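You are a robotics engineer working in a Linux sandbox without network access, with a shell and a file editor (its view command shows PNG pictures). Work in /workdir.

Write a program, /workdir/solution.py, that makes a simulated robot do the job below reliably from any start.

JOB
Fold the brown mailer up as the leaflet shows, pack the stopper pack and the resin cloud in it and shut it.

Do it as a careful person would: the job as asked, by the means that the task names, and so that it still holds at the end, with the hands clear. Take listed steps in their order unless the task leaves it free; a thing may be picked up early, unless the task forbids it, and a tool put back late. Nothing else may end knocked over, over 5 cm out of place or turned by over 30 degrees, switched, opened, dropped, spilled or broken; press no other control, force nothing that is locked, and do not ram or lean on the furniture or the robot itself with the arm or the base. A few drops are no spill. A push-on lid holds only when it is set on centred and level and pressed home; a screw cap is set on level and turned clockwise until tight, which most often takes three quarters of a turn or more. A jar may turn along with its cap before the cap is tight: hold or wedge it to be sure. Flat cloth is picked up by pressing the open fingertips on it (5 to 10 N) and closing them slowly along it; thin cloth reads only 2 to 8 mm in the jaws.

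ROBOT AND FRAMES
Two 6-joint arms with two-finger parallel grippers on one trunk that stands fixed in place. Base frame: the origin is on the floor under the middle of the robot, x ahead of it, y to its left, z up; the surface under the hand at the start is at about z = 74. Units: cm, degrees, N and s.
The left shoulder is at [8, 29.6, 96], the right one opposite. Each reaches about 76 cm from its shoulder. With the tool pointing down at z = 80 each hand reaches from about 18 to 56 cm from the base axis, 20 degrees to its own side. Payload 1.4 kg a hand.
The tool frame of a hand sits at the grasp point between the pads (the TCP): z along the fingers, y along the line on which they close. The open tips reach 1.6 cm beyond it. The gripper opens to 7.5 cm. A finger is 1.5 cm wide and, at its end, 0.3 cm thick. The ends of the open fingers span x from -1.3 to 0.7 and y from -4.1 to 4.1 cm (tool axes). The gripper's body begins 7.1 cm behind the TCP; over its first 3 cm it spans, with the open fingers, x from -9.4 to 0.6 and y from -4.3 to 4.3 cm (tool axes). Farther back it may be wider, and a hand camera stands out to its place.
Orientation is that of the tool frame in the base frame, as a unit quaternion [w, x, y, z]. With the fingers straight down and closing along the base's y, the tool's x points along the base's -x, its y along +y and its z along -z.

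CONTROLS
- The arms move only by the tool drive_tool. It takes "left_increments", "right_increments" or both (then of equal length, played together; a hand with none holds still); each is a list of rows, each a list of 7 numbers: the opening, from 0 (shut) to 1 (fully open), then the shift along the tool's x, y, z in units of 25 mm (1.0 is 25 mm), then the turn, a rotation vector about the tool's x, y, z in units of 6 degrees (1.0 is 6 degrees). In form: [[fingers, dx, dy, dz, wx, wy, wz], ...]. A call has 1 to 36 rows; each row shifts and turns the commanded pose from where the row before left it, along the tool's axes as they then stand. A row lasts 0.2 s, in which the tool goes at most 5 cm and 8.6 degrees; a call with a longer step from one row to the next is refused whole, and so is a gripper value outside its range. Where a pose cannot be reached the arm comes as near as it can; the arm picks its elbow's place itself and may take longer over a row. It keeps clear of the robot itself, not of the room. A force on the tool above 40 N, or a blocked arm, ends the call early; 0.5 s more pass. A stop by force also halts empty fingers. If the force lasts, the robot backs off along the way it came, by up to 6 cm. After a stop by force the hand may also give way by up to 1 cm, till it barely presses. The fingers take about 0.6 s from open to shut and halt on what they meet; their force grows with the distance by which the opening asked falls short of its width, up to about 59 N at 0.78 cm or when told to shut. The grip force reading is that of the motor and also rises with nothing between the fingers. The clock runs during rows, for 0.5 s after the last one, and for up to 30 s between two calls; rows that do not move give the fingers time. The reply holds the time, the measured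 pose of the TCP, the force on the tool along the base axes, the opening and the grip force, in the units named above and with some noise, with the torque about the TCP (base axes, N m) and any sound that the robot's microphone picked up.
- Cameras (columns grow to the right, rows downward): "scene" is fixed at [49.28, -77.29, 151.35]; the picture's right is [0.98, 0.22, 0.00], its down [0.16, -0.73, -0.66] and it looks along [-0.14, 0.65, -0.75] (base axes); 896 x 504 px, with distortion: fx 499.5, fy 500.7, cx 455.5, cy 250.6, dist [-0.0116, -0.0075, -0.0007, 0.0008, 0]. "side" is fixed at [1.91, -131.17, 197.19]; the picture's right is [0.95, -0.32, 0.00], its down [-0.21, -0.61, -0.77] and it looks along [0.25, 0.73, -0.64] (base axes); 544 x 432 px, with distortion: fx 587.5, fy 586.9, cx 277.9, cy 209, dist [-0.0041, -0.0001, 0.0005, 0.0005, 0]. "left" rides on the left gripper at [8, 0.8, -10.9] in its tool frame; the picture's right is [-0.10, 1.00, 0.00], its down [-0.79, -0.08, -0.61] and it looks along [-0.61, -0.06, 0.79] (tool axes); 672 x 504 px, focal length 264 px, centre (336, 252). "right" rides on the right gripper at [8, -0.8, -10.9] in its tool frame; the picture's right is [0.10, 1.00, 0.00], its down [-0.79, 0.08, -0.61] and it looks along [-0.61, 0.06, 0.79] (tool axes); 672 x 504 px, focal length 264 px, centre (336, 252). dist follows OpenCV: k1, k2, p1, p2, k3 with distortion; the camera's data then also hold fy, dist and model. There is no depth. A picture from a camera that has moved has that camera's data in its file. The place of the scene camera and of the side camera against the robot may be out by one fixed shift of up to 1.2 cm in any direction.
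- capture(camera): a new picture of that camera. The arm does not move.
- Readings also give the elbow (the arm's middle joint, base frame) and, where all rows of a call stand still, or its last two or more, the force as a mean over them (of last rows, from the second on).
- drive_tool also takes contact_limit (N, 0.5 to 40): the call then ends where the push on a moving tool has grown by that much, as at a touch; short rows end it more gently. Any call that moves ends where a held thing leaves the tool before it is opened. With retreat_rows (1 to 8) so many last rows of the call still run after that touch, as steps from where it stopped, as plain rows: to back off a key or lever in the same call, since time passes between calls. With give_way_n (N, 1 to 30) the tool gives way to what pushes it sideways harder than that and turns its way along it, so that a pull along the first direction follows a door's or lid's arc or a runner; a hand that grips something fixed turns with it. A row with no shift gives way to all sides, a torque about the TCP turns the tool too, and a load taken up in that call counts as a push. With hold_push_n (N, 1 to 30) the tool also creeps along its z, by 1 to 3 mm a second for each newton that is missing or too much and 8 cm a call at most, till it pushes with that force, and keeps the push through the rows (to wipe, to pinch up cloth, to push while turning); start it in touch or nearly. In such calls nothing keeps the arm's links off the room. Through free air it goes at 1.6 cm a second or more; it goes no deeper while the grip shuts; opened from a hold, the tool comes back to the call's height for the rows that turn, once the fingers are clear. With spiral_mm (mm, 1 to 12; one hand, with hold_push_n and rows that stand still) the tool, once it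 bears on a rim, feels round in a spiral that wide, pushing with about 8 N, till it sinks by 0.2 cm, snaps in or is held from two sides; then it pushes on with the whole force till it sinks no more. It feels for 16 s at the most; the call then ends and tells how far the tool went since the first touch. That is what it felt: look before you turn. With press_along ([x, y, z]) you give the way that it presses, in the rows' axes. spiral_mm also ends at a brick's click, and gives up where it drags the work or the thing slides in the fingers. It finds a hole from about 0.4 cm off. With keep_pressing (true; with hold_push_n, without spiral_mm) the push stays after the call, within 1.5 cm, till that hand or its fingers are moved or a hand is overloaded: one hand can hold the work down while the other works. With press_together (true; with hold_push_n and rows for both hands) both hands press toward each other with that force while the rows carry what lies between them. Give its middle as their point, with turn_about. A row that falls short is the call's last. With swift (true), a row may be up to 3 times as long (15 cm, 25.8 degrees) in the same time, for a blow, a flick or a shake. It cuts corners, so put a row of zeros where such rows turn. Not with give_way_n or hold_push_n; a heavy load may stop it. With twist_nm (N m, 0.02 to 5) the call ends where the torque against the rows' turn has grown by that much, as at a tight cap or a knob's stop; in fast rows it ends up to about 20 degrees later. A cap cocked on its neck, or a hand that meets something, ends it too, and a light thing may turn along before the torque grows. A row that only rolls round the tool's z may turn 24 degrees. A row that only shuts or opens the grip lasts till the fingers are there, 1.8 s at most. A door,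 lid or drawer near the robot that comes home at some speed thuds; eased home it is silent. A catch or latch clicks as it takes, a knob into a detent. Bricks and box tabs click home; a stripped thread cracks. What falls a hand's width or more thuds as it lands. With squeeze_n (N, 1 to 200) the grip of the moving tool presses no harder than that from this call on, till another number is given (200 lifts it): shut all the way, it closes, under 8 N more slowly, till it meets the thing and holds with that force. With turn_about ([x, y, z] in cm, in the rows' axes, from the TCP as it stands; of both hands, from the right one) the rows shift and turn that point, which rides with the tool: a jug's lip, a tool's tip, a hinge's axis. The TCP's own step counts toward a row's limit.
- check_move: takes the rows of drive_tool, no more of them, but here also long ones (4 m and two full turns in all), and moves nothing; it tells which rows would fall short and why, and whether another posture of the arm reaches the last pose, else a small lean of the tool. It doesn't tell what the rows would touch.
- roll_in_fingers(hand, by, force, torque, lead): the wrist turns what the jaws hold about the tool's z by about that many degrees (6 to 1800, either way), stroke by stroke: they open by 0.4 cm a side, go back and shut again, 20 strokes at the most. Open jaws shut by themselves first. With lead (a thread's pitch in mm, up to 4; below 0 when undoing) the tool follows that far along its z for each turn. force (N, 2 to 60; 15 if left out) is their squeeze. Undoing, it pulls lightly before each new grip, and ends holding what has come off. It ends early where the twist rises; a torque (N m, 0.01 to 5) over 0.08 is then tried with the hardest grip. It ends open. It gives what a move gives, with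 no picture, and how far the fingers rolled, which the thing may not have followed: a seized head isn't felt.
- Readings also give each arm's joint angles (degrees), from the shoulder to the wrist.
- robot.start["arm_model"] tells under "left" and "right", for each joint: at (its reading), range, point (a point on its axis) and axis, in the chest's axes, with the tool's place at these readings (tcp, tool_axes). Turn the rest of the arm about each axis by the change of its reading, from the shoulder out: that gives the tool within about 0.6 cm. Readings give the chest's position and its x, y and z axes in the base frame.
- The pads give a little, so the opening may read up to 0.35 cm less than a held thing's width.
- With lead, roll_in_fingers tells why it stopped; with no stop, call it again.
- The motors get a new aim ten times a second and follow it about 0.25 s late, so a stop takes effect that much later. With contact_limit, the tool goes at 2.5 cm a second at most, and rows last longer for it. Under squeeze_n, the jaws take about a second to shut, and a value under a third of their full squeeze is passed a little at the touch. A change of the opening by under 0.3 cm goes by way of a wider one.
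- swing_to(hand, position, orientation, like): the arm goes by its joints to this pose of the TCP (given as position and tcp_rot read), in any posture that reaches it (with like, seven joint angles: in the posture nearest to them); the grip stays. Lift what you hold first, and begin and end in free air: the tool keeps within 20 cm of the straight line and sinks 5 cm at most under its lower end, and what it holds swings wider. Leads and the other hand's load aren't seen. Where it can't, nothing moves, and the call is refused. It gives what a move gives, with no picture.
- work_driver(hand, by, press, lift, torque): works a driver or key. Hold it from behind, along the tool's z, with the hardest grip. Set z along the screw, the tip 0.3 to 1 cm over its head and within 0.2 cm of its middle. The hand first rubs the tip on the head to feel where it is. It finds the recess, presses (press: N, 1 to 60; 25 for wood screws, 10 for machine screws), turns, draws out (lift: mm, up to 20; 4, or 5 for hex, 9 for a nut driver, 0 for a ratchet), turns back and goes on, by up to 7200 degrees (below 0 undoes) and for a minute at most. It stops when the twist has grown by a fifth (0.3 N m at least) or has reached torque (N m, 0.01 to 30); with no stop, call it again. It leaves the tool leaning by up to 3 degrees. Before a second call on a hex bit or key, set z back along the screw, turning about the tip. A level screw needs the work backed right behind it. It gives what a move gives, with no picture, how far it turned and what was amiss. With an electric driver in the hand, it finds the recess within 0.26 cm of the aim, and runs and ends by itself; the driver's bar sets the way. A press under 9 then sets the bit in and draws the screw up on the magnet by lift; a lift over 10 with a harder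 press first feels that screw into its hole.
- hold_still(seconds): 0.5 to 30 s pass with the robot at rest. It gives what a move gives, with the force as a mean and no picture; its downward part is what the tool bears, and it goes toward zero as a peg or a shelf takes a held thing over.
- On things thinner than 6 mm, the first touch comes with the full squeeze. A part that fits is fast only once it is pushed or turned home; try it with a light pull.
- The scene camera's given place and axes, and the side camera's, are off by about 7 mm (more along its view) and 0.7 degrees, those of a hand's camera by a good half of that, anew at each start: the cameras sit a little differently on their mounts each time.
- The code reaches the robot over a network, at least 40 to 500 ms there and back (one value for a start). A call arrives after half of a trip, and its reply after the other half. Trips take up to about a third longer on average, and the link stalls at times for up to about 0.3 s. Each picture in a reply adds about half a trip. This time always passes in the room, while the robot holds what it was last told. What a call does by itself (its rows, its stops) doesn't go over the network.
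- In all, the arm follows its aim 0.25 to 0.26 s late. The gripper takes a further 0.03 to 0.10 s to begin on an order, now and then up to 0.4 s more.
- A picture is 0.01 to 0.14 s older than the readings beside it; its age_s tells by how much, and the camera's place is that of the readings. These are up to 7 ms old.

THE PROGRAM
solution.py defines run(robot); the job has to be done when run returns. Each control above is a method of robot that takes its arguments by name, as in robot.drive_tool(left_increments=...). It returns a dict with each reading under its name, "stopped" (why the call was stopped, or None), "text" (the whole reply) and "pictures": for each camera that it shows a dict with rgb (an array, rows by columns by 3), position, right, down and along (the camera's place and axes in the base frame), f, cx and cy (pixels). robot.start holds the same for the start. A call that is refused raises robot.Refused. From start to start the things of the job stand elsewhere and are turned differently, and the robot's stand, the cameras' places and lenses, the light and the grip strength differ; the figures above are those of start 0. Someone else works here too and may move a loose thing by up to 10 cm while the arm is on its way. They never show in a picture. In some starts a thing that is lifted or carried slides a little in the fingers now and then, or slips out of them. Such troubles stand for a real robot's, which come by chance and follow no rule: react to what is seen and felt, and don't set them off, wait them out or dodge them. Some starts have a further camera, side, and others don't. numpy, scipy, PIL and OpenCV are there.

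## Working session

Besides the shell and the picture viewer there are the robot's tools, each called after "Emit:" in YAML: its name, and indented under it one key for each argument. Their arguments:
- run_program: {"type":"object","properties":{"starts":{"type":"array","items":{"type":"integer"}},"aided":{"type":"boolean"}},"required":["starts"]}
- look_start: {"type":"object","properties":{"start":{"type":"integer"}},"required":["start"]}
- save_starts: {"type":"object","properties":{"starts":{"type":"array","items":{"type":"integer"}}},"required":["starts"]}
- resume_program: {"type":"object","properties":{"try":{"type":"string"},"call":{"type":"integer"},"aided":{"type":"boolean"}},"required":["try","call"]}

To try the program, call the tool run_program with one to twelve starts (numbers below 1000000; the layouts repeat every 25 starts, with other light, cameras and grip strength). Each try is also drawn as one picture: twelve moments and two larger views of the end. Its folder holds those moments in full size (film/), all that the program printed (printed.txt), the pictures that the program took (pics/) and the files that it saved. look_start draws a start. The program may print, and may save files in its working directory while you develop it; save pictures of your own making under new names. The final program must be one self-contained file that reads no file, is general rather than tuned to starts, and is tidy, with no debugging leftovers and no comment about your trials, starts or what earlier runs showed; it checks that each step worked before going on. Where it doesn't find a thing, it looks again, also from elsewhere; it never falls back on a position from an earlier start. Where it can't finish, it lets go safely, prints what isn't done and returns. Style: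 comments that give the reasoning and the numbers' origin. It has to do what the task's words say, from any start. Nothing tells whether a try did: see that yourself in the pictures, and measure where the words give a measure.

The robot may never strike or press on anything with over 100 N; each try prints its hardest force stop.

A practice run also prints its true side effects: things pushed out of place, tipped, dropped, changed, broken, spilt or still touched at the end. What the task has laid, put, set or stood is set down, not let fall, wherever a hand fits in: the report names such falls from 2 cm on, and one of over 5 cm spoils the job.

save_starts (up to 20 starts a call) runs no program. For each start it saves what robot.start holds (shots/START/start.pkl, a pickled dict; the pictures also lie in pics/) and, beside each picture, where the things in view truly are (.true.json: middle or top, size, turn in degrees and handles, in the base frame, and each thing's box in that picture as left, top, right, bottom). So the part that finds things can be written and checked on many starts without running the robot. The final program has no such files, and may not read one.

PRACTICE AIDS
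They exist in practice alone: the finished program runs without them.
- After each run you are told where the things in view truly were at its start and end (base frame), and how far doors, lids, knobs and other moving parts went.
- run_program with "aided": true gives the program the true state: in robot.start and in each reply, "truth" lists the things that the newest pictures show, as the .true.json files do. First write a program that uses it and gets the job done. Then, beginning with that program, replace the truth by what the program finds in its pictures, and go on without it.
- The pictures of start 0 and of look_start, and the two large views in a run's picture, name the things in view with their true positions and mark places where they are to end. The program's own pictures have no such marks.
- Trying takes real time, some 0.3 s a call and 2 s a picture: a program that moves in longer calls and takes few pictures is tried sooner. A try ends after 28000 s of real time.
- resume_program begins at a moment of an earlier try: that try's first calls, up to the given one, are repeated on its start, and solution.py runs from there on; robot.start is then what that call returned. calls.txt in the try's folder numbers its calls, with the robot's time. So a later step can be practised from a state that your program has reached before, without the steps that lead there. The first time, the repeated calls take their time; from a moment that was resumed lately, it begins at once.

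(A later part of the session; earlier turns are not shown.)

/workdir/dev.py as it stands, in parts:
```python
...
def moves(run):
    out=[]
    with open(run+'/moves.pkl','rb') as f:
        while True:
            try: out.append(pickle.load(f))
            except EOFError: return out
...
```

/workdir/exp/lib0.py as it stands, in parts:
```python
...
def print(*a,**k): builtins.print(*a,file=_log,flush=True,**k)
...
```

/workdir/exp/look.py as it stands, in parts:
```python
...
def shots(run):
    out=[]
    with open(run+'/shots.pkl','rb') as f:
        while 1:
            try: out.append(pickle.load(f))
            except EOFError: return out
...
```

```bash
cd /workdir && cat lw brief; cat exp/dbg.py; ./lw 77/3 pack | head -80
```

```text
#!/usr/bin/env python3
# lw run/start [from] [to]: waypoints with only those true values that changed
import sys,re,subprocess,os
t=subprocess.run(['/workdir/lg',*sys.argv[1:]],env={**os.environ,'V':'1'},capture_output=True,text=True).stdout
o=''; last={}
for l in t.split('\n'):
    if l.startswith('TRUE'):
        m=re.search(r'\[(\S+), (\S+), (\S+)\] (\S+) (\S+)',l); d=dict(zip(('x','y','z','yaw','tilt'),map(float,m.groups())))
        d.update({a:float(b) for a,b in re.findall(r'(\w+)=(-?\d+)',l)})
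        for k,v in d.items():
            if abs(v-last.get(k,-999))>=(.5 if len(k)==1 else 2): o+=f' {k}={v:g}'; last[k]=v
    else: o+='\n'+re.sub(r'>> stopped in (row \d+) \((.)\w* hand\): the (held thing|force)',r'>>\1 \2 \3',l.lstrip('.'))[:170].replace(' off ',' ').replace('-0. ','0 ').replace('. ',' ').replace('.]',']')
print(o)
#!/usr/bin/env python3
# brief run: one line per start
import sys,glob,re
for d in sorted(glob.glob(f'/workdir/runs/{int(sys.argv[1]):03d}_*'),key=lambda d:int(d.split('start')[1])):
    o=[]; cur=None
    for l in open(d+'/log.txt'):
        l=l.strip(); w=l.split()
        if l.startswith('CHECK'): o.append(f'@{w[1]}:{w[3]}'); t=w[5]
        elif l.startswith('== fold'): cur=w[2]
        elif 'STATE' in l and cur:
            m=re.search(' '+cur+r':(-?\d+)~\d+(\(.*?\))?',l)
            if m and (len(o)<1 or o[-1]!=m[1]+(m[2] or '')): o.append(m[1]+(m[2] or ''))
        elif l.startswith('failed'): o.append('F:'+('stop' if 'force' in l else 'reach' if 'reach' in l else ' '.join(w[-3:])))
        elif l.startswith('FAILED'): o.append(l[:90])
        elif 'relocate' in l: o.append('reloc')
        elif 'left the tool' in l: o.append('lost')
        elif 'click' in l: o.append('click')
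        elif l.startswith('grip to'): pass
        elif 'leant' in l or 'blocked' in l: o.append('LEANT')
        elif l.startswith('grip'): o.append('g'+w[2][0]+w[3])
        elif l.startswith('slide'): o.append('S')
        elif l.startswith('route'): o.append('route'+w[2])
        elif l.startswith('in box'): o.append('in%.0f'%float(w[-1]))
    print(d.split('start')[1]+':',' '.join(o))
# ---- development only
import builtins, pickle, time, copy, os
np.set_printoptions(precision=2,suppress=True,linewidth=200)
class G: ask=None; sync=False; dry=False; strict=False; match=''; n=0; T={}; seen=set(); log=None; verbose=False; rig=None; pt={}; touch={}
def log(*a):
    if G.log is None: G.log=open('log.txt','w')
    builtins.print(*a,file=G.log,flush=True)
NAMES={'front wall':'front','back wall':'back','lid':'lid','tuck flap':'tuck'}
for _s,_S in (('left','L'),('right','R')):
    for _a,_b in (('front ear','front_ear'),('back ear','back_ear'),('lid wing','wing'),('outer wall','outer'),('wall top','top'),('inner wall','inner')): NAMES[_s+' '+_a]=_b+_S
def _upd(r):
    G.seen=set()
    for t in r.get('truth',[]):
        n=t['name'].replace('brown mailer ',''); n=NAMES.get(n,n); G.T[n]=t; G.seen.add(n)
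class Spy:
    def __init__(s,robot): s._r=robot; s.start=robot.start; s.Refused=robot.Refused; _upd(robot.start)
    def __getattr__(s,name):
        def f(**k):
            r=getattr(s._r,name)(**k); G.n+=1; _upd(r)
            if name=='capture':
                c=k['camera']; d=r['pictures'][c]; e=G.rig.est; cv2.imwrite(f"p{G.n:03d}_{c}.jpg",d['rgb'][:,:,::-1],[cv2.IMWRITE_JPEG_QUALITY,93,cv2.IMWRITE_JPEG_SAMPLING_FACTOR,cv2.IMWRITE_JPEG_SAMPLING_FACTOR_444])
                with open('shots.pkl','ab') as o: pickle.dump(dict(n=G.n,cam=c,data={a:b for a,b in d.items() if a!='rgb'},readings={a:b for a,b in G.rig.reply.items() if a not in('pictures','truth','text')},x=e.x,P=e.P,mount=e.mount,tints=G.rig.tints,truth={n:G.T[n] for n in G.seen},ask=G.ask),o)
                G.ask=None
            return r
        return f
def true_box():
    m=G.T['brown mailer']; return pose([*m['centre'][:2],74],rz(m['yaw']))
def tell(label='',force=0):
    if G.dry and G.verbose and not force: return
    if 'brown mailer' not in G.T: return log('   ',label)
    m=G.T['brown mailer']
    log('    TRUE',label,m['centre'],m['yaw'],m.get('tilt'),' '.join(f"{n}{'=' if n in G.seen else '?'}{t['now']:.0f}" for n,t in sorted(G.T.items()) if 'now' in t and abs(t['now'])>2.9))
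def trace_fit(est,name,view,now,y,m,e):
    cam=nudged(now,y); ang={n:a+d for (n,a),d in zip(est.angles().items(),y[6:])}
    im=np.ascontiguousarray(view.pic.rgb[:,:,::-1])
    for uv in view.visible_edges(cam,ang)[2]: cv2.circle(im,tuple((uv*16).astype(int).tolist()),10,(0,255,0),-1,cv2.LINE_AA,4)
    cv2.imwrite(f'f{G.n:03d}_{name}.jpg',im)
    G.match=f'{int(m)}/{int(e)}'
    if m<.6*e: log(G.n,'fit',name,int(m),int(e),y[:6].round(1))
def trace_plan(rig,rows):
    for h,r in rows.items():
        q,m=min((joints_for(h,T) for T,_ in r),key=lambda a:a[1])
        if m<0: log('!! unreachable',G.n+1,h,round(m,1),q.round())
    n=len(r); c=min(self_clearance({h:rows[h][i][0] if h in rows else rig.command[h] for h in HANDS}) for i in sorted({*range(0,n,3),n-1}))
    if c<1.5: log('!! close',G.n+1,round(c,1))
def trace_move(rig,rows):
    B=rig.est.box()
    with open('moves.pkl','ab') as f: pickle.dump((G.n,dict(rig.command),{k:v for k,v in rig.reply.items() if k not in('pictures','truth')}),f)
    if G.verbose:
        for h in rows:
            pt=G.pt.get(h,TIP); a=apply(inv(B)@rig.where(h),pt)
            log(G.n,h[0],a,'e',a-apply(inv(B)@rig.aim(h),pt),'F',np.round(rig.force(h)@B[:3,:3]).astype(int),'g',rig.reply[h+'_finger_gap'])
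        if G.dry: tell(' '.join(f'{k}={v:.0f}' for k,v in G.touch.items()),1)
    for l in rig.reply['text'].split('\n'):
        if not l.startswith(('clock','left_','right_','chest','left joints','right joints','stops so','hardest press')): log(G.n,'  >>',l[:250])
    if G.strict and 'left the tool' not in rig.reply['text'] and (rig.reply['stopped'] or 'out of reach' in rig.reply['text']): raise SystemExit
def checkpoint(b,name):
    """save state so that resume_program can go on from this call"""
    d=dict(b.rig.__dict__); d['est']=dict(b.est.__dict__); d.pop('reply'); d.pop('robot')
    pickle.dump((d,(b.table and b.table.__dict__,b.items,[{k:(v.__name__ if callable(v) else v) for k,v in o.__dict__.items() if k not in('bench','rig','est')} for o in (G.folder,G.packer)]),G.n,G.T),open(f'ck_{name}.pkl','wb')); log('CHECKPOINT',name,'call',G.n,'clock',b.rig.reply['clock'])
def restore(b,blob):
    d,(t,b.items,o),G.n,T=pickle.loads(blob); G.folder.__dict__.update(o[0]); G.folder.grip_at=globals().get(G.folder.grip_at); G.packer.__dict__.update(o[1]); b.est.__dict__.update(d.pop('est')); b.rig.__dict__.update(d); G.T={**T,**G.T}
    b.table=Table.__new__(Table); b.table.__dict__.update(t)
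def trace_survey(b,pics):
    tb=b.table; im=np.dstack([np.clip(tb.to_any*12+60,0,255)*(tb.to_any>0)]*3).astype(np.uint8); im[tb.to_tall<0]=(90,0,0); im[abs(tb.depth(tb.cells))<.6]=(0,0,255)
    im[tb.index(np.vstack([apply(b.est.box(),surface_points({})),b.item_points()]))]=(0,120,0); cv2.imwrite('map.png',im[::-1,::-1])
    log('SURVEY edge',tb.azimuth,tb.edge,[len(s) for s in b.rig.shifts.values()],*[v.round(2) for v in b.rig.tints.values()]); trace_state(b,{})
    for n,T in b.items.items(): trace_item(n,(T,0))
def trace_item(n,f):
    t=G.T.get(n)
    if f is None: return log(G.n,'item',n,'none',t and t['centre'])
    log(G.n,'item',n,f[0][:2,3].round(1),round(f[1],2),*(('err',f[0][:2,3]-t['centre'][:2],round((yaw_of(f[0])-t['yaw']+90)%180-90)) if t else ()))
def trace_state(b,creases):
    if G.sync and set(creases)-G.seen:
        seen=set(G.seen); b.rig.picture('scene'); G.seen|=seen
    A=b.est.angles(); B=b.est.box(); s=f"{G.n} STATE {B[0,3]:.1f} {B[1,3]:.1f} {yaw_of(B):.0f}"
    if 'brown mailer' in G.T:
        D=inv(true_box())@B; s+=f" err {D[0,3]:.1f} {D[1,3]:.1f} {yaw_of(D):.0f}"+(f" tilt {G.T['brown mailer'].get('tilt')}" if G.T['brown mailer'].get('tilt') else '')
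    for n in CREASES:
        t=G.T.get(n,{}).get('now')
        if n in creases or (n in G.seen and t is not None and abs(t-A[n])>6): s+=f" {n}:{A[n]:.0f}~{b.est.spread(n)[0]:.0f}"+(f"({t:.0f}{'' if n in G.seen else '?'})" if t is not None else '')
    log(s,'m',G.match)
    for n in G.seen&set(CREASES) if G.sync else ():
        if abs(G.T[n]['now']-A[n])>3: b.est.assume(n,G.T[n]['now'],2)
def sync(j,s=2):
    for n in CREASES:
        if n in G.T and 'now' in G.T[n]: j.est.assume(n,G.T[n]['now'],s)
def need(n,lo,hi=999):
    if not lo<=G.T[n]['now']<=hi and not (G.dry and not hasattr(G,'O')): log('NEED',n); raise SystemExit
def trace_stop(f,h,s):
    rig=f.rig; B=rig.est.box(); k=SIDE[h]; a=apply(inv(B)@rig.where(h),s.point*(1,k,1))*(k,1,1)
    log('   .',G.n,h[0],s.p.round(1),'off',(a-s.p).round(1),'F',np.round(rig.force(h)@B[:3,:3]*(k,1,1)).astype(int),'g',round(rig.opening(h),1))
    if G.pics: rig.picture(h if G.pics is True else G.pics); tell()
G.pics=False
NAMES_='survey clear front back earsR earsL sideL sideR pack wings lid end'.split()
def main(robot,last='end',pics=(),again=1):
    j=Job(Spy(robot)); b=j.bench; G.rig,G.folder,G.packer=b.rig,j.folder,j.packer; names=NAMES_; S=[(n,f) for n,(_,f) in zip(names,j.steps())]; i=0
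    if BLOBS: AFTER,BLOB=BLOBS[min(BLOBS,key=lambda t:abs(t-robot.start['clock']))]; restore(b,BLOB); i=names.index(AFTER)+1
    for n,f in S[i:names.index(last)+1]:
        G.pics=n in pics
        for k in range(again+1):
            try: f(); break
            except Failed as e: log('FAILED',n,e); b.rig.picture('scene'); tell(); j.withdraw()
        else: return b
        checkpoint(b,n)
    b.rig.picture('scene'); tell('END'); return b
def split(n=2):
    old=Folder.go
    def go(s,h,stops,*a,**k):
        for i in range(0,len(stops),n): old(s,h,stops[i:i+n],*a,**k)
    Folder.go=go

#### 077_start3
```

```bash
cd /workdir && cat lg; ./brief 77; ./lw 77/3 sideR | cut -c1-230| head -70
```

```text
#!/usr/bin/env python3
# lg [run number] [from checkpoint] [to checkpoint]; V=1 shows waypoints
import sys,re,glob,os
a=sys.argv[1:]+['']*3
n,_,st=a[0].partition('/')
d=sorted(glob.glob(f'/workdir/runs/{int(n):03d}_start'+(st or '*') if n.isdigit() else '/workdir/runs/*_start'+(st or '*')))[-1]; on=not a[1]; out='#### '+os.path.basename(d)
for l in open(d+'/log.txt'):
    l=re.sub(r' +',' ',re.sub(r'\[ +','[',l.strip())).replace('_ear','E').replace('. ',' ').replace('.]',']').replace('np.float64','') if not l.startswith('   .') else '.'+re.sub(r' +',' ',re.sub(r'\[ +','[',l[4:].strip()))
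    if l.startswith('CHECKPOINT'):
        n=l.split(); on=on or n[1]==a[1]
        if on: out+=f'\n@{n[1]} {n[3]} t={float(n[5]):.0f}'
        if n[1]==a[2]: break
    elif on and (l[0]!='.' or os.environ.get('V')): out+=(' ' if l[:2]=='==' and out.split('\n')[-1][0]=='@' else '\n')+l[:260].replace('STATE ','')
print(out)
0: @survey:35 gc17 @clear:48 S S -0(0) 24(23) lost 82(83) 83(84) @front:132 81(81) @back:154 94(91) 88(90) @earsR:174 92(93) 91(93) @earsL:196 click 91(90) @sideL:220 click 91(90?) @sideR:244 gp18 in0 in29 gc15 in0 in0 gc17 in0 in0 gc9 in0 in26 @pack:311 98(93?) 93(91?) @wings:350 FAILED lid a move ended early: out of reach 66(64) 91(91) @lid:377 @end:378
3: @survey:35 gp20 gc14 @clear:61 S reloc S S S S S 27(26) 84(85) @front:166 81(82) @back:188 88(88) 96(95) @earsR:208 94(96) 97(95) @earsL:230 F:stop 50(51) lost click 81(90) F:stop 81(90) FAILED sideL the crease 'outerL' does not stay folded 82(90) F:stop 82(90) F:stop 81(90) F:stop 81(90) 82(90) @sideL:348 F:stop 91(90?) @sideR:376 gp33 in0 F:reach in0 gp34 in0 in0 gp16 in0 in0 gp15 in0 in0 gp9 in0 route14 in31 gc21 in0 F:reach in0 gc17 in0 in0 gc5 in0 in0 gc0 gc9 gc16 in0 F:reach in0 gc18 in0 F:reach in0 gc18 in0 F:reach in0 FAILED pack the resin cloud could not be put in gc18 in0 F:reach in0 gc17 in0 F:reach in0 gc17 in0 F:reach in0 gc18 in0 F:reach in0 gc18 in0 F:reach in0 gc18 in0 F:reach in0 gc18 in0 F:reach in0 FAILED pack the resin cloud could not be put in
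5: @survey:35 gc28 gc28 gc26 @clear:57 S S 21(21) 83(83) @front:113 81(82) @back:135 89(91) 92(94) @earsR:155 90(92) 88(93) @earsL:177 lost lost click 88(90) @sideL:204 click 91(90) @sideR:227 gp41 in0 lost in0 gp40 in0 in0 gp14 in0 in29 gc22 in0 route16 in25 @pack:312 95(92) 94(92?) @wings:351 63(62) 92(91) @lid:374 @end:375
9: @survey:35 @clear:35 S S reloc S S S 26(25) lost 82(83) @front:127 79(79) @back:149 93(92) 94(94) @earsR:169 91(94) 95(93) @earsL:191 click 90(90) @sideL:216 click 90(90?) @sideR:239 gp19 in0 in29 gc19 in0 in26 @pack:285 F:missed the card -8(-6?) F:missed the card -15(-14?) F:missed the card -7(-6?) F:missed the card -11(-10?) FAILED wings the crease 'wingL' does not stay folded F:missed the card -14(-12?) F:missed the card -6(-4?) 94(91?) lost 91(90?) @wings:374 65(65) 91(91) @lid:400 @end:401
11: @survey:35 gp17 gc15 @clear:61 S 22(22) lost 82(83) @front:118 80(81) @back:140 88(87) 91(94) @earsR:160 91(93) 94(94) @earsL:182 click 91(90) @sideL:205 lost lost click 90(90?) @sideR:229 gp22 in0 route15 in30 gc24 in0 route13 in26 @pack:276 lost 94(91?) 93(90?) @wings:317 66(65) lost 91(91) @lid:344 @end:345
12: @survey:35 gp56 gc30 @clear:61 S S 24(23) lost 82(82) 84(84) @front:130 80(80) @back:152 87(87) 87(90) @earsR:172 89(92) 96(94) @earsL:194 FAILED sideL a move ended early: out of reach click 91(90) @sideL:221 click 91(90?) @sideR:243 gp29 in0 in29 gc44 in0 in26 @pack:289 94(91?) lost 92(90?) @wings:328 60(59) 92(91) @lid:353 @end:354
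13: @survey:35 gp23 gc-36 gc25 @clear:67 S S S 23(23) lost 83(84) @front:133 81(81) @back:155 88(88) 96(96) @earsR:175 89(92) 90(95) @earsL:197 lost click 91(90) @sideL:224 click 91(90?) @sideR:247 gp27 in0 in29 gc36 in0 in25 @pack:293 95(90?) 94(92?) @wings:332 65(65) 91(91) @lid:357 @end:358
14: @survey:35 gp19 gc-5 gc30 @clear:67 S S S 22(21) lost 82(83) @front:133 81(81) @back:155 88(84) 93(94) @earsR:175 97(94) 90(92) @earsL:197 click 91(90) @sideL:222 click 91(90?) @sideR:245 gp16 in0 in31 gc60 in0 route15 in25 @pack:291 96(93?) 94(92?) @wings:330 63(61) 92(91) @lid:354 @end:355
15: @survey:35 @clear:35 S 10(10) 29(29) 82(84) @front:91 82(82) @back:113 91(93) 88(91) @earsR:133 86(89) 90(92) @earsL:155 click 80(90) FAILED sideL the crease 'outerL' does not stay folded 81(90) 80(90) F:stop 80(90) FAILED sideL the crease 'outerL' does not stay folded
16: @survey:35 @clear:35 S S 17(16) lost 82(84) @front:93 F:reach -1(40) -1(39) F:missed the card -0(39) -0(38) F:missed the card -0(37) -0(36) F:missed the card -0(36) FAILED back the crease 'back' does not stay folded 0(36) reloc F:look as expected reloc 0(36) reloc F:look as expected reloc 0(36) reloc F:look as expected reloc -2(36) reloc F:look as expected reloc 1(36) FAILED back the crease 'back' does not stay folded
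17: @survey:35 gc15 @clear:48 S 12(12) 29(28) lost 83(84) @front:106 80(81) @back:128 90(93) 94(95) @earsR:148 92(96) 91(92) @earsL:170 click 91(90) @sideL:193 click 91(90?) @sideR:216 gp14 in0 route12 in28 gc24 in0 route12 in25 @pack:262 94(91?) 93(91?) @wings:300 64(62) 92(91) @lid:324 @end:325
18: @survey:35 gp59 @clear:48 S S reloc S 20(20) lost 82(83) 83(85) @front:130 F:missed the card -0(-0) F:missed the card -0(-0) F:missed the card -0(-0) F:missed the card -0(-0) FAILED back the crease 'back' does not stay folded 82(82) @back:199 89(89) 92(95) @earsR:219 96(94) 94(92) @earsL:241 91(90) @sideL:267 click 89(90?) @sideR:291 gp30 in0 in29 gc13 in0 in26 @pack:337 click 95(91?) 93(91?) @wings:375 67(66) 92(91) @lid:400 @end:401

#### 077_start3
@sideR 376 t=927
378 l [8.7 -5.8 8.9] [-0.1 -0.1 -0.2] F [-1 1 -3] g 4.5
grip stopper pack 33 left 0 35
383 40.4 17.7 -76 err -0.1 -0.3 0 frontEL:97~2(89) backEL:96~2(89) topL:79~1(88) innerL:99~1(91) topR:80~1(70) m 202/217
in box stopper pack 0.0
386 item stopper pack [27.7 55.9] 0.01 err [-0.6 0.3] 0
!! close 391 1.0
391 >> left hand out of reach, approached as far as the arm can: row 4 (row 4: the arm would meet the robot's body; short by 0.9 cm and 0.0 degrees)
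failed: a move ended early: out of reach
395 40.2 17.6 -76 err -0.0 -0.5 0 frontEL:97~2(89) backEL:96~2(89) topL:79~1(88) innerL:99~1(91) topR:79~1(70) m 196/210
in box stopper pack 0.0
grip stopper pack 34 left 0 35
398 40.2 17.6 -76 err -0.0 -0.5 -0 frontEL:97~2(89) backEL:96~2(89) topL:79~1(88) innerL:99~1(91) topR:79~1(70) m 199/212
in box stopper pack 0.0
401 item stopper pack [29.5 47.7] 0.03 err [-0.83 0.29] 0
403 40.2 17.8 -76 err -0.2 -0.4 0 frontEL:97~2(89) backEL:96~2(89) topL:79~1(88) innerL:99~1(91) topR:79~1(70) m 220/230
in box stopper pack 0.0
grip stopper pack 16 left 0 23
406 40.2 17.8 -76 err -0.2 -0.5 0 frontEL:97~2(89) backEL:96~2(89) topL:79~1(88) innerL:99~1(91) topR:79~1(70) m 197/210
in box stopper pack 0.0
409 item stopper pack [29.6 47.6] 0.04 err [-0.74 0.22] 0
416 40.2 17.8 -76 err -0.2 -0.5 0 frontEL:97~3(89) backEL:96~2(89) topL:79~1(88) innerL:99~1(91) topR:79~1(70) m 215/228
in box stopper pack 0.0
grip stopper pack 15 left 0 23
419 40.2 17.7 -76 err -0.2 -0.5 0 frontEL:97~3(89) backEL:96~2(89) topL:79~1(88) innerL:99~1(91) topR:79~1(70) m 202/211
in box stopper pack 0.0
422 item stopper pack [34.7 42.4] 0.03 err [-0.72 0.27] 0
424 40.2 17.7 -76 err -0.2 -0.5 0 frontEL:97~3(89) backEL:96~3(89) topL:79~1(88) innerL:99~1(91) topR:79~1(70) m 194/207
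in box stopper pack 0.0
grip stopper pack 9 left 0 23
427 40.2 17.7 -76 err -0.1 -0.5 -0 frontEL:97~3(89) backEL:96~3(89) topL:79~1(88) innerL:99~1(91) topR:79~1(70) m 198/209
in box stopper pack 0.0
430 item stopper pack [34.7 42.3] 0.03 err [-0.67 0.16] 0
route left 14 5
444 40.4 17.7 -76 err -0.1 -0.4 0 frontEL:97~3(90) backEL:96~3(90) topL:79~1(88) innerL:99~1(91) topR:79~1(70) m 197/210
in box stopper pack 31.124512
grip resin cloud 21 left 0 23
448 40.4 17.7 -76 err -0.1 -0.4 0 frontEL:97~3(90) backEL:96~3(90) topL:79~1(88) innerL:98~1(91) topR:79~1(70) m 195/209
in box resin cloud 0.0
451 item resin cloud [16.8 50.1] 0.17 err [-0.23 0.26] 1
!! close 456 -1.8
456 >> left hand out of reach, approached as far as the arm can: row 5 (row 5: the arm would meet the robot's body; short by 2.1 cm and 3.0 degrees)
failed: a move ended early: out of reach
460 40.3 17.5 -76 err 0.0 -0.6 -0 frontEL:97~3(90) backEL:96~3(90) topL:79~1(88) innerL:98~1(91) topR:79~1(70) m 198/208
in box resin cloud 0.0
grip resin cloud 17 left 0 23
463 40.3 17.5 -76 err 0.1 -0.6 -0 frontEL:97~3(90) backEL:96~3(90) topL:79~1(88) innerL:98~1(91) topR:79~1(70) m 201/209
in box resin cloud 0.0
466 item resin cloud [22.6 44 ] 0.15 err [-0.78 0.24] -5
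468 40.3 17.7 -76 err -0.1 -0.5 0 frontEL:97~3(90) backEL:96~3(90) topL:79~1(88) innerL:98~1(91) topR:79~1(70) m 197/207
in box resin cloud 0.0
grip resin cloud 5 left 0 23
471 40.3 17.7 -76 err -0.1 -0.5 0 frontEL:97~3(90) backEL:96~3(90) topL:79~1(88) innerL:98~1(91) topR:79~1(70) m 197/209
in box resin cloud 0.0
474 item resin cloud none [23.4, 43.8, 74.9]
490 40.3 17.6 -76 err 0.0 -0.5 -0 frontEL:97~3(90) backEL:96~3(90) topL:79~1(88) innerL:98~1(91) topR:79~1(70) m 196/207
in box resin cloud 0.0
grip resin cloud 0 left 0 23
grip resin cloud 9 left 0 -12
grip to [24 44] 11.6
493 item resin cloud [22.4 43.9] 0.04 err [-1 0.11] -1
503 item resin cloud [24 43.7] 0.03 err [-0.89 0.08] 0
grip resin cloud 16 left 0 35
506 40.3 17.4 -76 err 0.1 -0.5 0 frontEL:97~3(90) backEL:96~3(90) topL:79~1(88) innerL:98~1(91) topR:79~1(70) m 205/213
in box resin cloud 0.0
509 item resin cloud [24.5 43.8] 0.19 err [-0.43 0.16] 0
510 >> left hand out of reach, approached as far as the arm can: row 1 (row 1: the arm would meet the robot's body; short by 1.5 cm and 0.0 degrees)
failed: a move ended early: out of reach
```

```bash
cd /workdir && f() { sed -E 's/ (frontE|backE|top|inner)[LR]:[^ ]*//g' | cut -c1-190; }; ./lw 77/0 sideR | f | grep -v "^in box\|err.* m " | head -50; ./lw 77/5 sideR pack| f | grep -v "^in box\|err.* m "; ./lw 77/12 earsL sideL | f | head -14
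```

```text
#### 077_start0
@sideR 244 t=697
246 l [8.7 -5.8 8.9] [-0.2 0.1 0 ] F [-1 2 -1] g 4.5
grip stopper pack 18 right 180 23
253 item stopper pack [34.3 -30.7] 0.03 err [-1.31 0.17] 1
grip resin cloud 15 left 180 35
274 item resin cloud [33.3 43.9] 0.1 err [-1.61 0.18] 0
grip resin cloud 17 left 180 35
287 item resin cloud [35.3 34.6] 0.16 err [-1.82 0.25] 0
grip resin cloud 9 left 180 23
295 item resin cloud [35.6 34.5] 0.08 err [-1.47 0.11] 0
@pack 311 t=835
312 r [10 -5.1 8.1] [0.2 -0.1 -0.1] F [2 -3 1] g 4.0
314 r [4.8 -5.1 4.7] [0.3 -0.2 -0.1] F [3 -3 2] g 3.5
316 r [4.8 -5.2 4.3] [0.1 -0.1 0.2] F [6 -3 9] g 0.2
spot [46 2 -104] -> [46 2 -85] 18 -27
318 l [17 -3 13] [0 0 0.1] F [0 -5 0] g 7.5
== fold wingL 0
320 l [11 6.5 10.8] [-0.2 0 0 ] F [1 8 0] g 4.5
322 l [5.5 3.1 11 ] [0.3 0 0 ] F [4 -4 0] g 2.5
323 l [10.3 -1.4 13.7] [-0.3 0.2 0.1] F [-2 2 -3] g 2.5
324 l [15 3.2 13 ] [-0.3 0 0.3] F [-2 -7 0] g 6.0
325 l [5 2.8 13 ] [0 -0.1 0.1] F [1 7 -1] g 5.0
326 l [4.4 5 13 ] [-0.2 0.1 0.2] F [-1 7 0] g 0.7
327 l [14 2.3 13 ] [-0.2 0.2 0.2] F [0 -4 -1] g 6.0
328 l [15 -6 19] [-0.2 0 0 ] F [1 4 0] g 7.4
spot [46 3 -85] -> [46 3 -85] 18 18
331 r [8.7 -5.8 8.9] [-0.1 -0.3 -0.3] F [-2 6 -2] g 4.5
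333 l [10 -5 8.1] [-0.4 0.2 0.2] F [2 -3 0] g 4.0
335 l [4.8 -5.6 4.7] [-0.1 -0.1 0.1] F [2 -3 1] g 3.5
337 l [4.8 -5.2 4.3] [-0.3 0.1 0.4] F [4 -6 9] g 0.2
spot [46 3 -86] -> [44 2 -90] 18 6
339 r [17 -3 13] [0.2 -0.1 0 ] F [0 -5 1] g 7.3
== fold wingR 0
341 r [11 5.9 10.9] [-0.1 -0.3 -0.2] F [1 9 -2] g 4.5
343 r [5.5 3.1 11 ] [0.8 -0.1 -0.3] F [5 -4 1] g 2.7
344 r [10.3 -1.4 13.7] [0 0 0] F [-3 4 -2] g 2.6
345 r [15 3.2 13 ] [0.1 -0.1 -0.1] F [-2 -8 1] g 6.0
346 r [5 2.8 13 ] [0.2 -0.4 -0.2] F [1 0 0] g 5.0
347 r [4.4 5 13 ] [0.3 0.2 -0.2] F [0 7 1] g 0.7
348 r [14 2.3 13 ] [0.2 -0.2 -0.1] F [-1 -3 1] g 6.0
349 r [15 -6 19] [0 -0.2 -0.1] F [2 4 0] g 7.4
@wings 350 t=938
spot [45 1 -90] -> [46 2 -75] 18 4
spot [45 1 -90] -> [44 2 -105] 18 -2
spot [45 1 -90] -> [46 2 -75] 18 4
353 >> left hand out of reach, approached as far as the arm can: row 1 (row 1: the arm can't take that pose from this posture; short by 0.0 cm and 4.0 degrees)
FAILED lid a move ended early: out of reach x=48 y=2.5 z=74.1 yaw=-76 tilt=0 back=88 backEL=89 front=85 frontEL=89 frontER=89 innerL=100 innerR=99 outerL=90 topL=80 topR=80 wingL=93
spot [46 2 -75] -> [46 2 -75] 18 18

#### 077_start5
@sideR 227 t=675
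229 l [8.7 -5.8 8.9] [-0.1 0 -0.1] F [-1 6 -1] g 4.5
grip stopper pack 41 right 180 35
236 item stopper pack [39.7 -38.2] 0.05 err [1.12 0.8 ] 1
241 >>row 8 r held thing left the tool; the commanded pose is now the measured one
grip stopper pack 40 right 180 35
252 item stopper pack none [37.3, -22.5, 75.0]
grip stopper pack 14 right 180 29
274 item stopper pack [38.2 -21.9] 0.04 err [0.88 0.57] 0
grip resin cloud 22 left 0 35
296 item resin cloud [31.6 35.6] 0.09 err [-0.3 0.15] -1
route left 16 5
@pack 312 t=845


#### 077_start12
@earsL 194 t=540
spot [44 6 -76] -> [44 6 -100] 18 -62
197 >> right hand out of reach, approached as far as the arm can: row 1 (row 1: the arm can't take that pose from this posture; short by 0.0 cm and 3.0 degrees)
FAILED sideL a move ended early: out of reach x=45.6 y=6.8 z=74.1 yaw=-97 tilt=0 back=72 backEL=92 backER=87 front=84 frontEL=94 frontER=90
202 r [16.6 9.8 14.4] [0.6 0.4 -0.3] F [-1 1 1] g 4.0
203 45.5 5.8 -98 err 1.0 0.1 -1 m 184/187
204 r [6.8 8.2 10.6] [0.5 0.2 -0.1] F [3 -9 1] g 3.5
206 r [6.8 5 10.6] [0.3 0.3 0 ] F [-1 5 2] g 0.2
spot [46 6 -98] -> [46 6 -98] 18 18
207 l [17 -3 13] [-0.1 -0.1 0.3] F [-1 -1 2] g 7.5
208 45.6 6.5 -98 err 0.5 0.0 -1 m 201/210
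== fold outerL 0
```

```bash
cd /workdir && f() { sed -E 's/ (frontE|backE|top|inner)[LR]:[^ ]*//g' | cut -c1-190; }; ./lw 77/16 front | f | head -32;  ./lw 77/18 front back | f | head -24; ./lw 77/9 pack wings | f | head -22
```

```text
#### 077_start16
@front 93 t=229
spot [45 8 -52] -> [46 8 -60] 18 8
spot [45 8 -52] -> [42 6 -105] 18 -163
== fold back 0
95 r [10 -6.2 8.1] [0.4 -0.3 -0.3] F [1 0 1] g 4.0
96 45.5 7.6 -51 err -0.6 -0.7 1 m 193/220
97 r [4.8 -5.7 4.7] [0.4 -0.2 -0.2] F [1 1 2] g 3.5
99 r [4.8 -5.2 4.3] [0.3 -0.2 0.2] F [-2 -9 6] g 0.3
spot [45 8 -51] -> [46 8 -60] 18 5
101 l [14.7 9.8 9.4] [-0.3 0.1 0.5] F [1 -5 1] g 6.0
102 46.6 8.5 -61 err -0.9 -0.5 0 m 267/268
103 r [5.8 -5.4 8.3] [0.4 -0.3 -0.6] F [2 7 -2] g 0.3
104 l [10.6 8.3 6.1] [-0.2 0.1 0.5] F [1 1 0] g 6.0
106 l [10.8 7.2 3.2] [-0.6 0.3 0.9] F [0 9 -1] g 0.2
107 l [10.9 5.2 3.8] [-0.3 -0.2 0.6] F [4 3 2] g 0.2
108 >> right hand out of reach, approached as far as the arm can: row 1 (row 1: the arm can't take that pose from this posture; short by 0.0 cm and 5.0 degrees)
failed: a move ended early: out of reach
112 l [17 -3 13] [-0.1 0 0.3] F [0 4 -1] g 7.5
113 45.3 6.4 -59 err -0.0 -1.4 0 tilt 40 back:-1~1(40) m 227/326
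== fold back 1
115 r [10 -5.5 8.1] [0.7 0.1 0.2] F [-2 -6 1] g 4.0
116 44.6 6.4 -59 err -0.4 -2.0 0 tilt 40 back:-1~1(40) m 154/224
117 r [4.8 -5.3 4.7] [0.6 0.3 0.4] F [0 0 2] g 3.5
120 r [10 -5.5 8.1] [0.3 0.1 0.4] F [0 0 2] g 4.0
121 fit right 124 217 [-0.2 0.1 0 -0 -0.1 0.4]
121 44.8 6.3 -59 err -0.1 -1.8 -0 tilt 40 back:-1~1(39) m 124/217
122 r [4.8 -5.3 4.7] [0.4 0.2 0.5] F [1 1 2] g 3.5
125 r [10 -5.5 8.1] [0.4 0.2 0.3] F [0 1 2] g 3.9
126 44.9 6.4 -59 err -0.2 -1.8 -0 tilt 40 back:-1~1(39) m 137/221
127 r [4.8 -5.3 4.7] [0.4 0.2 0.5] F [1 0 3] g 3.5

#### 077_start18
@front 130 t=357
spot [46 -0 -49] -> [46 0 -70] 18 -9
spot [46 -0 -49] -> [46 0 -110] 18 -158
== fold back 0
132 r [10 -6.1 8.1] [0.1 -0.3 -0.2] F [-3 -6 1] g 4.0
133 46.0 -0.4 -49 err -0.3 -0.1 0 m 178/185
134 r [4.8 -5.6 4.7] [0.1 -0.2 -0.2] F [1 0 2] g 3.5
136 r [4.8 -5.2 4.3] [0 -0.2 0.1] F [-1 -8 5] g 0.3
spot [46 -0 -49] -> [46 0 -70] 18 -10
138 l [14.7 9.8 9.4] [-0.2 0.1 0.3] F [1 -8 1] g 6.0
139 47.3 0.7 -70 err -0.6 -0.1 0 m 264/265
140 r [5.8 -5.4 8.3] [0.2 -0.3 -0.5] F [1 5 -2] g 0.3
141 l [10.6 8.3 6.1] [-0.2 0 0.1] F [0 2 0] g 6.0
failed: the jaws missed the card
144 r [4.8 -5.2 4.3] [-0.4 -0.2 0.7] F [3 -6 9] g 0.3
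145 l [17 -3 13] [-0.1 -0.1 0.1] F [-1 5 0] g 7.5
146 46.8 1.2 -70 err -0.4 -0.2 -0 back:-0~1(-0) m 251/267
== fold back 1
spot [47 1 -70] -> [47 1 -70] 18 18
147 l [14.7 9.8 9.4] [-0.1 0.1 0.1] F [1 -8 -1] g 6.0
148 47.0 1.4 -70 err -0.4 -0.1 0 m 268/268
149 r [5.8 -5.4 8.3] [0.3 -0.3 -0.4] F [1 2 -1] g 0.3

#### 077_start9
@pack 285 t=719
286 r [10 -5.4 8.1] [0.3 -0.1 -0.1] F [2 -5 2] g 4.0
287 50.3 2.4 -100 err 1.0 0.4 -2 m 145/162
288 r [4.8 -5.3 4.7] [0.2 -0.1 -0.1] F [3 -4 1] g 3.5
290 r [4.8 -5.2 4.3] [0.2 0 0.2] F [4 -5 7] g 0.3
spot [50 2 -100] -> [50 2 -85] 18 -35
292 l [17 -3 13] [-0.1 0 0.2] F [-1 0 1] g 7.5
293 49.8 2.6 -86 err 0.9 0.2 -2 tilt 1 m 158/171
== fold wingL 0
294 l [10.9 7.1 10.7] [0 -0.2 -0.2] F [0 9 -2] g 4.5
failed: the jaws missed the card
297 r [4.8 -5.2 4.3] [0.1 0 0.2] F [2 4 4] g 0.3
298 l [15 -6 19] [-0.1 0 0.1] F [2 5 -1] g 7.3
299 49.9 2.6 -86 err 1.2 0.2 -2 wingL:-8~2(-6?) m 183/206
== fold wingL 1
300 l [10.9 6.2 10.9] [0.9 0.1 0.5] F [11 6 7] g 4.5
failed: the jaws missed the card
303 r [4.8 -5.2 4.3] [0.1 -0.1 0.2] F [3 -2 6] g 0.3
304 l [15 -6 19] [0 -0.1 0.1] F [1 4 -1] g 7.5
305 50.0 2.4 -88 err 1.2 0.3 -2 wingL:-15~2(-14?) m 183/208
```

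```bash
cd /workdir && python3 - <<'E'
import pickle,numpy as np
def load(f):
    o=[]
    with open(f,'rb') as h:
        while True:
            try:o.append(pickle.load(h))
            except EOFError: return o
for s,n in ((0,353),(12,197),(16,108)):
    M=load(f'runs/077_start{s}/moves.pkl')
    for k,c,r in M:
        if k in(n-1,n):
            print(s,k,[ (h,r[h+'_position'],r[h+'_joint angles']) for h in('left','right')])
            if k==n and s==0: print(r['text'][:700])
for s in load('runs/077_start9/shots.pkl'):
    if 235<s['n']<345: print(s['n'],s['cam'],{n:t['now'] for n,t in s['truth'].items() if n in('back','lid','wingL','front')})
E
./mont v/a.jpg 3 1500 runs/077_start9/f293_left.jpg runs/077_start9/f299_left.jpg runs/077_start9/f305_left.jpg
```

```text
0 352 [('left', [40.64, 5.86, 80.84], [28.4, 25.2, 0.0, 123.6, -3.9, 63.6, -42.0]), ('right', [25.11, -27.51, 97.56], [6.0, -20.4, 0.0, 121.4, 65.7, 89.9, 5.9])]
0 353 [('left', [40.81, 5.94, 80.89], [28.3, 25.1, 0.0, 123.5, -3.9, 63.8, -42.1]), ('right', [25.11, -27.51, 97.57], [6.0, -20.4, 0.0, 121.4, 65.7, 89.9, 5.9])]
clock: 949.5
left_position: [40.81, 5.94, 80.89]
left_tcp_rot: [0.318, 0.592, 0.719, -0.179]
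left_force: [0.7, -0.7, -0.9]
left_mean force: [0.4, 0.11, -0.15]
left_wrist_torque: [0.01, 0.0, 0.0]
left_finger_gap: 4.55
left_grip_force: 0.0
left_joint angles: [28.3, 25.1, 0.0, 123.5, -3.9, 63.8, -42.1]
left_elbow: [17.59, 23.71, 119.9]
left hand out of reach, approached as far as the arm can: row 1 (row 1: the arm can't take that pose from this posture; short by 0.0 cm and 4.0 degrees)
right_position: [25.11, -27.51, 97.57]
right_tcp_rot: [0.115, -0.001, 0.993, 0.013]
right_force: [1.0, 0.4, -0.7]
right_mean force: [1.49, 0.82, 0.21]
right_wrist_torque: [0.03, -0.02, 0.05]
right_finger_gap: 7.4
12 196 [('left', [23.58, 27.73, 97.33], [5.8, -20.1, 0.0, 121.7, 69.1, 90.7, 9.3]), ('right', [39.04, 2.57, 81.12], [38.5, 31.4, 0.0, 113.2, -1.3, 63.5, -38.7])]
12 197 [('left', [23.58, 27.73, 97.33], [5.8, -20.1, 0.0, 121.7, 69.1, 90.7, 9.3]), ('right', [39.02, 2.53, 81.07], [38.5, 31.4, 0.0, 113.5, -1.6, 63.7, -38.9])]
16 107 [('left', [45.66, 21.05, 80.07], [-2.9, 29.9, 0.0, 128.4, -14.3, 39.1, -44.4]), ('right', [44.2, -0.33, 80.21], [28.6, 59.2, 0.0, 59.7, 62.6, 48.5, -81.5])]
16 108 [('left', [45.65, 20.9, 80.11], [-2.6, 29.7, 0.0, 128.7, -14.7, 39.5, -44.8]), ('right', [44.2, -0.38, 80.22], [28.6, 59.1, 0.0, 59.9, 62.5, 48.6, -81.1])]
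239 right {'front': 89.8, 'lid': 0.8, 'wingL': -11.8, 'back': 85.5}
245 right {'front': 89.8, 'lid': 0.8, 'wingL': -11.8, 'back': 85.5}
246 right {'front': 89.8, 'lid': 0.8, 'wingL': -11.8, 'back': 85.5}
248 right {'front': 89.8, 'lid': 0.8, 'back': 85.5}
262 right {'front': 89.8, 'lid': 0.8, 'wingL': -11.8, 'back': 85.5}
263 right {'front': 89.8, 'lid': 0.8, 'wingL': -11.8, 'back': 85.5}
266 left {'front': 89.8, 'lid': 0.8, 'wingL': -11.8, 'back': 85.5}
267 left {'front': 89.8, 'lid': 0.8, 'wingL': -11.8, 'back': 85.5}
269 left {'front': 89.8, 'lid': 0.8, 'wingL': -11.8, 'back': 85.5}
283 left {'front': 89.8, 'lid': 0.8, 'wingL': -11.8, 'back': 85.5}
284 left {'front': 89.8, 'lid': 0.8, 'wingL': -11.8, 'back': 85.5}
287 right {'front': 89.8, 'lid': 0.8, 'back': 85.5}
293 left {'front': 90.0, 'lid': 0.8, 'wingL': -11.8, 'back': 85.5}
299 left {'front': 90.0, 'lid': 1.1, 'back': 89.0}
305 left {'front': 90.4, 'lid': 0.3, 'back': 91.2}
311 left {'front': 90.2, 'lid': 1.3, 'back': 91.2}
317 left {'front': 90.6, 'lid': 1.1, 'back': 91.2}
318 scene {'front': 90.6, 'lid': 1.1, 'back': 91.2}
324 right {'front': 90.5, 'lid': 1.1, 'back': 91.2}
330 left {'front': 90.4, 'lid': 1.0, 'wingL': -9.7, 'back': 91.2}
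336 left {'front': 90.6, 'lid': 1.2, 'back': 91.2}
342 left {'front': 90.3, 'lid': 1.3, 'back': 91.2}
```

View /workdir/v/a.jpg

```text
read_image /workdir/v/a.jpg failed: ret.returncode=1, ret.stderr=b'convert: the picture is 4500x1125 pixels; each side may be at most 4096\n'
```

```bash
cd /workdir && ./mont v/a.jpg 2 672 runs/077_start9/f287_right.jpg runs/077_start9/f293_left.jpg runs/077_start9/f299_left.jpg runs/077_start9/f305_left.jpg; cat src/e_state.py; grep -v "^   \." runs/077_start9/log.txt | grep STATE | awk '{print $1,$3,$4,$5,$7,$8,$9}' | tr '\n' ';'
```

```text
TABLE_Z = 74.0
# Spread of an arm's errors: joint zeros (degrees), then the hand's and the base's seat (cm, degrees).
ARM_SPREAD = vec(1.3, 1.3, 1.3, 2.0, 2.0, 2.0, 0.15, 0.15, 0.15, 0.5, 0.5, 0.5, 0.25, 0.25, 0.4, 0.4, 0.4, 0.3)
ARM_PLAY = vec(0.12, 0.12, 0.1, 0.3, 0.3, 0.3)  # what is left from pose to pose (backlash)
FIXED_CAMERA_SPREAD = vec(1.2, 1.2, 1.2, 0.8, 0.8, 0.8)


class Estimate:
    """One Kalman filter over the arms' and cameras' errors and the mailer's pose and creases."""

    def __init__(self):
        spreads = {"left": ARM_SPREAD, "right": ARM_SPREAD, "scene": FIXED_CAMERA_SPREAD,
                   "side": FIXED_CAMERA_SPREAD, "play": ARM_PLAY, "box": vec(2, 2, 0.01, 0.02, 0.02, 4)}
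        spreads.update({name: vec(0.1) for name in CREASES})
        self.at, n = {}, 0
        for name, spread in spreads.items():
            self.at[name] = slice(n, n + len(spread))
            n += len(spread)
        self.x = np.zeros(n)
        self.P = np.diag(np.concatenate(list(spreads.values())) ** 2)
        self.mount = dict(CAMERA_MOUNT)

    def assume(self, name, value, spread):
        """Forget what was known of one part and start it afresh."""
        s = self.at[name]
        self.x[s] = value
        self.P[s, :] = self.P[:, s] = 0
        self.P[s, s] = np.diag(np.atleast_1d(spread) ** 2.0)

    def assume_box(self, T, cm, deg):
        self.assume("box", (T[0, 3], T[1, 3], 0, 0, 0, atan2d(T[1, 0], T[0, 0])), (cm, cm, 0.01, 0.02, 0.02, deg))

    def loosen(self, name, spread):
        """Allow for one part having moved."""
        s = self.at[name]
        self.P[s, s] += np.diag(np.atleast_1d(spread) ** 2.0)

    def box(self, x=None):
        b = (self.x if x is None else x)[self.at["box"]]
        return pose(b[:3] + TABLE_Z * UP, rz(b[5]) @ from_rotvec((b[3], b[4], 0)))

    def angles(self):
        return {name: self.x[self.at[name]][0] for name in CREASES}

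    def spread(self, name):
        return np.sqrt(np.diag(self.P)[self.at[name]])

    @staticmethod
    def error_model(hand, T):
        """How each of an arm's errors moves the tool at a read pose."""
        _, points, axes = arm_chain(hand, joints_for(hand, T)[0])
        p, R, O = T[:3, 3], T[:3, :3], np.zeros((3, 3))
        joints = np.hstack([np.radians(np.cross(axes, p - points)), axes]).T
        lever = np.radians(np.cross(np.eye(3), p - ARM_BASE[hand])).T
        return np.hstack([joints, np.block([[R, O], [O, R]]), np.block([[np.eye(3), lever], [O, np.eye(3)]])])

    def true_pose(self, hand, read):
        return nudged(read, self.error_model(hand, read) @ self.x[self.at[hand]])

    def read_pose(self, hand, true):
        """The reading at which the tool truly stands at a pose."""
        read = true
        for _ in range(2):
            read = nudged(true, -self.error_model(hand, read) @ self.x[self.at[hand]])
        return read

    def see(self, view, tries=None):
        """Learn from a view; False if too little of it matches.

        tries lists guesses at the angles of some creases; the one that fits best is taken."""
        name, read = view.pic.camera, view.pic.read
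        self.assume("play", 0, ARM_PLAY)
        model = self.error_model(name, read) if name in HANDS else None

        def camera(x):
            if model is None:
                return inv(self.box(x)) @ nudged(read, x[self.at[name]])
            return inv(self.box(x)) @ nudged(read, model @ x[self.at[name]] + x[self.at["play"]]) @ self.mount[name]

        n = len(self.x)
        now = camera(self.x)
        G = np.zeros((6 + len(CREASES), n))
        G[6:, n - len(CREASES):] = np.eye(len(CREASES))
        for part in (name, "play", "box"):
            for i in range(n)[self.at[part]]:
                G[:6, i] = pose_change(now, camera(self.x + 1e-3 * np.eye(n)[i])) / 1e-3
        S = G @ self.P @ G.T + 1e-8 * np.eye(len(G))
        # Search as far along the edges' normals as the present doubt about the pose calls for.
        doubt = np.sqrt(np.diag(S))
        far = view.pic.f[0] * (doubt[:3].max() / np.linalg.norm(now[:3, 3]) + np.radians(doubt[3:6].max()))
        far = max(far, view.pic.f[0] * np.radians(doubt[6:].max()) * 8 / np.linalg.norm(now[:3, 3]))
        reaches = [r for r in (40, 25, 14) if r < 2.5 * far and (model is not None or r < 20)] + [8, 5, 4, 4]
        fits = [(fit_edges(view, now, {**self.angles(), **guess}, S, reaches), guess) for guess in tries or [{}]]
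        (_, y, after, matches), guess = max(fits, key=lambda pair: pair[0].merit)
        for crease, angle in guess.items():
            self.x[self.at[crease]] = angle
        trace_fit(self, name, view, now, y, np.sum(matches > 0.2), len(matches))  # DEBUG
        if np.sum(matches > 0.2) < max(25, 0.55 * len(matches)):
            return False
        K = self.P @ G.T @ np.linalg.inv(S)
        step = K @ y
        # A second pass makes up for the curvature of large corrections.
        step = step + K[:, :6] @ (y[:6] - pose_change(now, camera(self.x + step)))
        self.x = self.x + step
        self.P = self.P - K @ (S - after) @ K.T
        self.P = (self.P + self.P.T) / 2
        return True
35 52.2 5.9 36 0.0 -1.1 -1;38 52.0 6.0 36 -0.0 -0.9 -1;46 49.7 4.9 8 0.6 -0.8 -1;50 49.6 4.7 8 0.5 -1.0 -1;60 46.6 4.0 -19 0.8 -0.5 -1;64 46.6 3.8 -19 0.8 -0.6 -1;71 46.0 4.3 -30 0.9 -0.3 -2;75 45.9 4.2 -30 0.9 -0.5 -2;81 45.9 4.5 -34 1.0 -0.2 -2;85 45.8 4.3 -34 1.0 -0.5 -2;92 45.9 4.4 -36 1.0 -0.2 -2;95 45.7 4.2 -36 1.0 -0.5 -2;97 45.6 4.0 -36 1.0 -0.7 -2;106 45.7 4.0 -36 1.2 -0.7 -2;112 45.6 3.9 -36 1.2 -0.8 -2;127 45.9 4.6 -34 0.9 -0.5 -1;130 45.9 4.5 -34 0.9 -0.6 -1;136 47.7 6.1 -67 0.8 0.1 -2;149 47.2 5.0 -69 0.3 0.1 -1;151 47.6 4.5 -69 1.0 0.2 -1;157 46.6 3.8 -80 0.6 0.3 -2;163 46.5 3.5 -80 0.9 0.1 -2;169 47.1 3.7 -79 1.2 0.2 -2;174 47.1 3.9 -80 1.1 0.2 -3;179 47.2 4.2 -80 0.9 0.3 -2;185 47.1 4.0 -80 0.9 0.1 -2;191 47.3 4.1 -81 0.9 0.2 -2;197 47.2 4.1 -98 0.9 0.5 -1;203 49.0 2.6 -100 1.4 0.7 -2;216 49.3 2.9 -99 0.5 0.4 -1;221 49.3 2.6 -99 0.7 0.5 -1;226 49.3 2.3 -99 1.1 0.3 -2;239 49.5 2.0 -99 1.5 0.4 -2;245 49.8 2.4 -99 1.1 0.7 -2;262 50.1 2.3 -99 1.1 0.6 -3;266 50.1 2.4 -98 1.0 0.7 -2;283 50.6 2.5 -100 0.9 0.8 -2;287 50.3 2.4 -100 1.0 0.4 -2;293 49.8 2.6 -86 0.9 0.2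 -2;299 49.9 2.6 -86 1.2 0.2 -2;305 50.0 2.4 -88 1.2 0.3 -2;311 50.1 2.4 -88 1.3 0.3 -2;317 50.2 2.1 -89 1.3 0.3 -2;324 50.0 2.3 -89 1.1 0.2 -2;330 50.0 2.5 -86 1.2 0.3 -2;336 50.1 2.2 -86 1.3 0.3 -1;342 50.2 2.3 -86 1.2 0.3 -1;352 50.5 2.4 -87 1.1 0.4 -1;357 50.3 2.4 -87 1.1 0.2 -1;363 49.8 1.5 -93 1.4 0.2 -1;374 50.2 1.8 -94 1.2 0.4 -2;382 48.3 0.3 -115 0.7 0.7 -2;391 48.5 0.1 -116 0.8 0.9 -3;400 48.6 -0.2 -115 1.1 0.7 -2;
```

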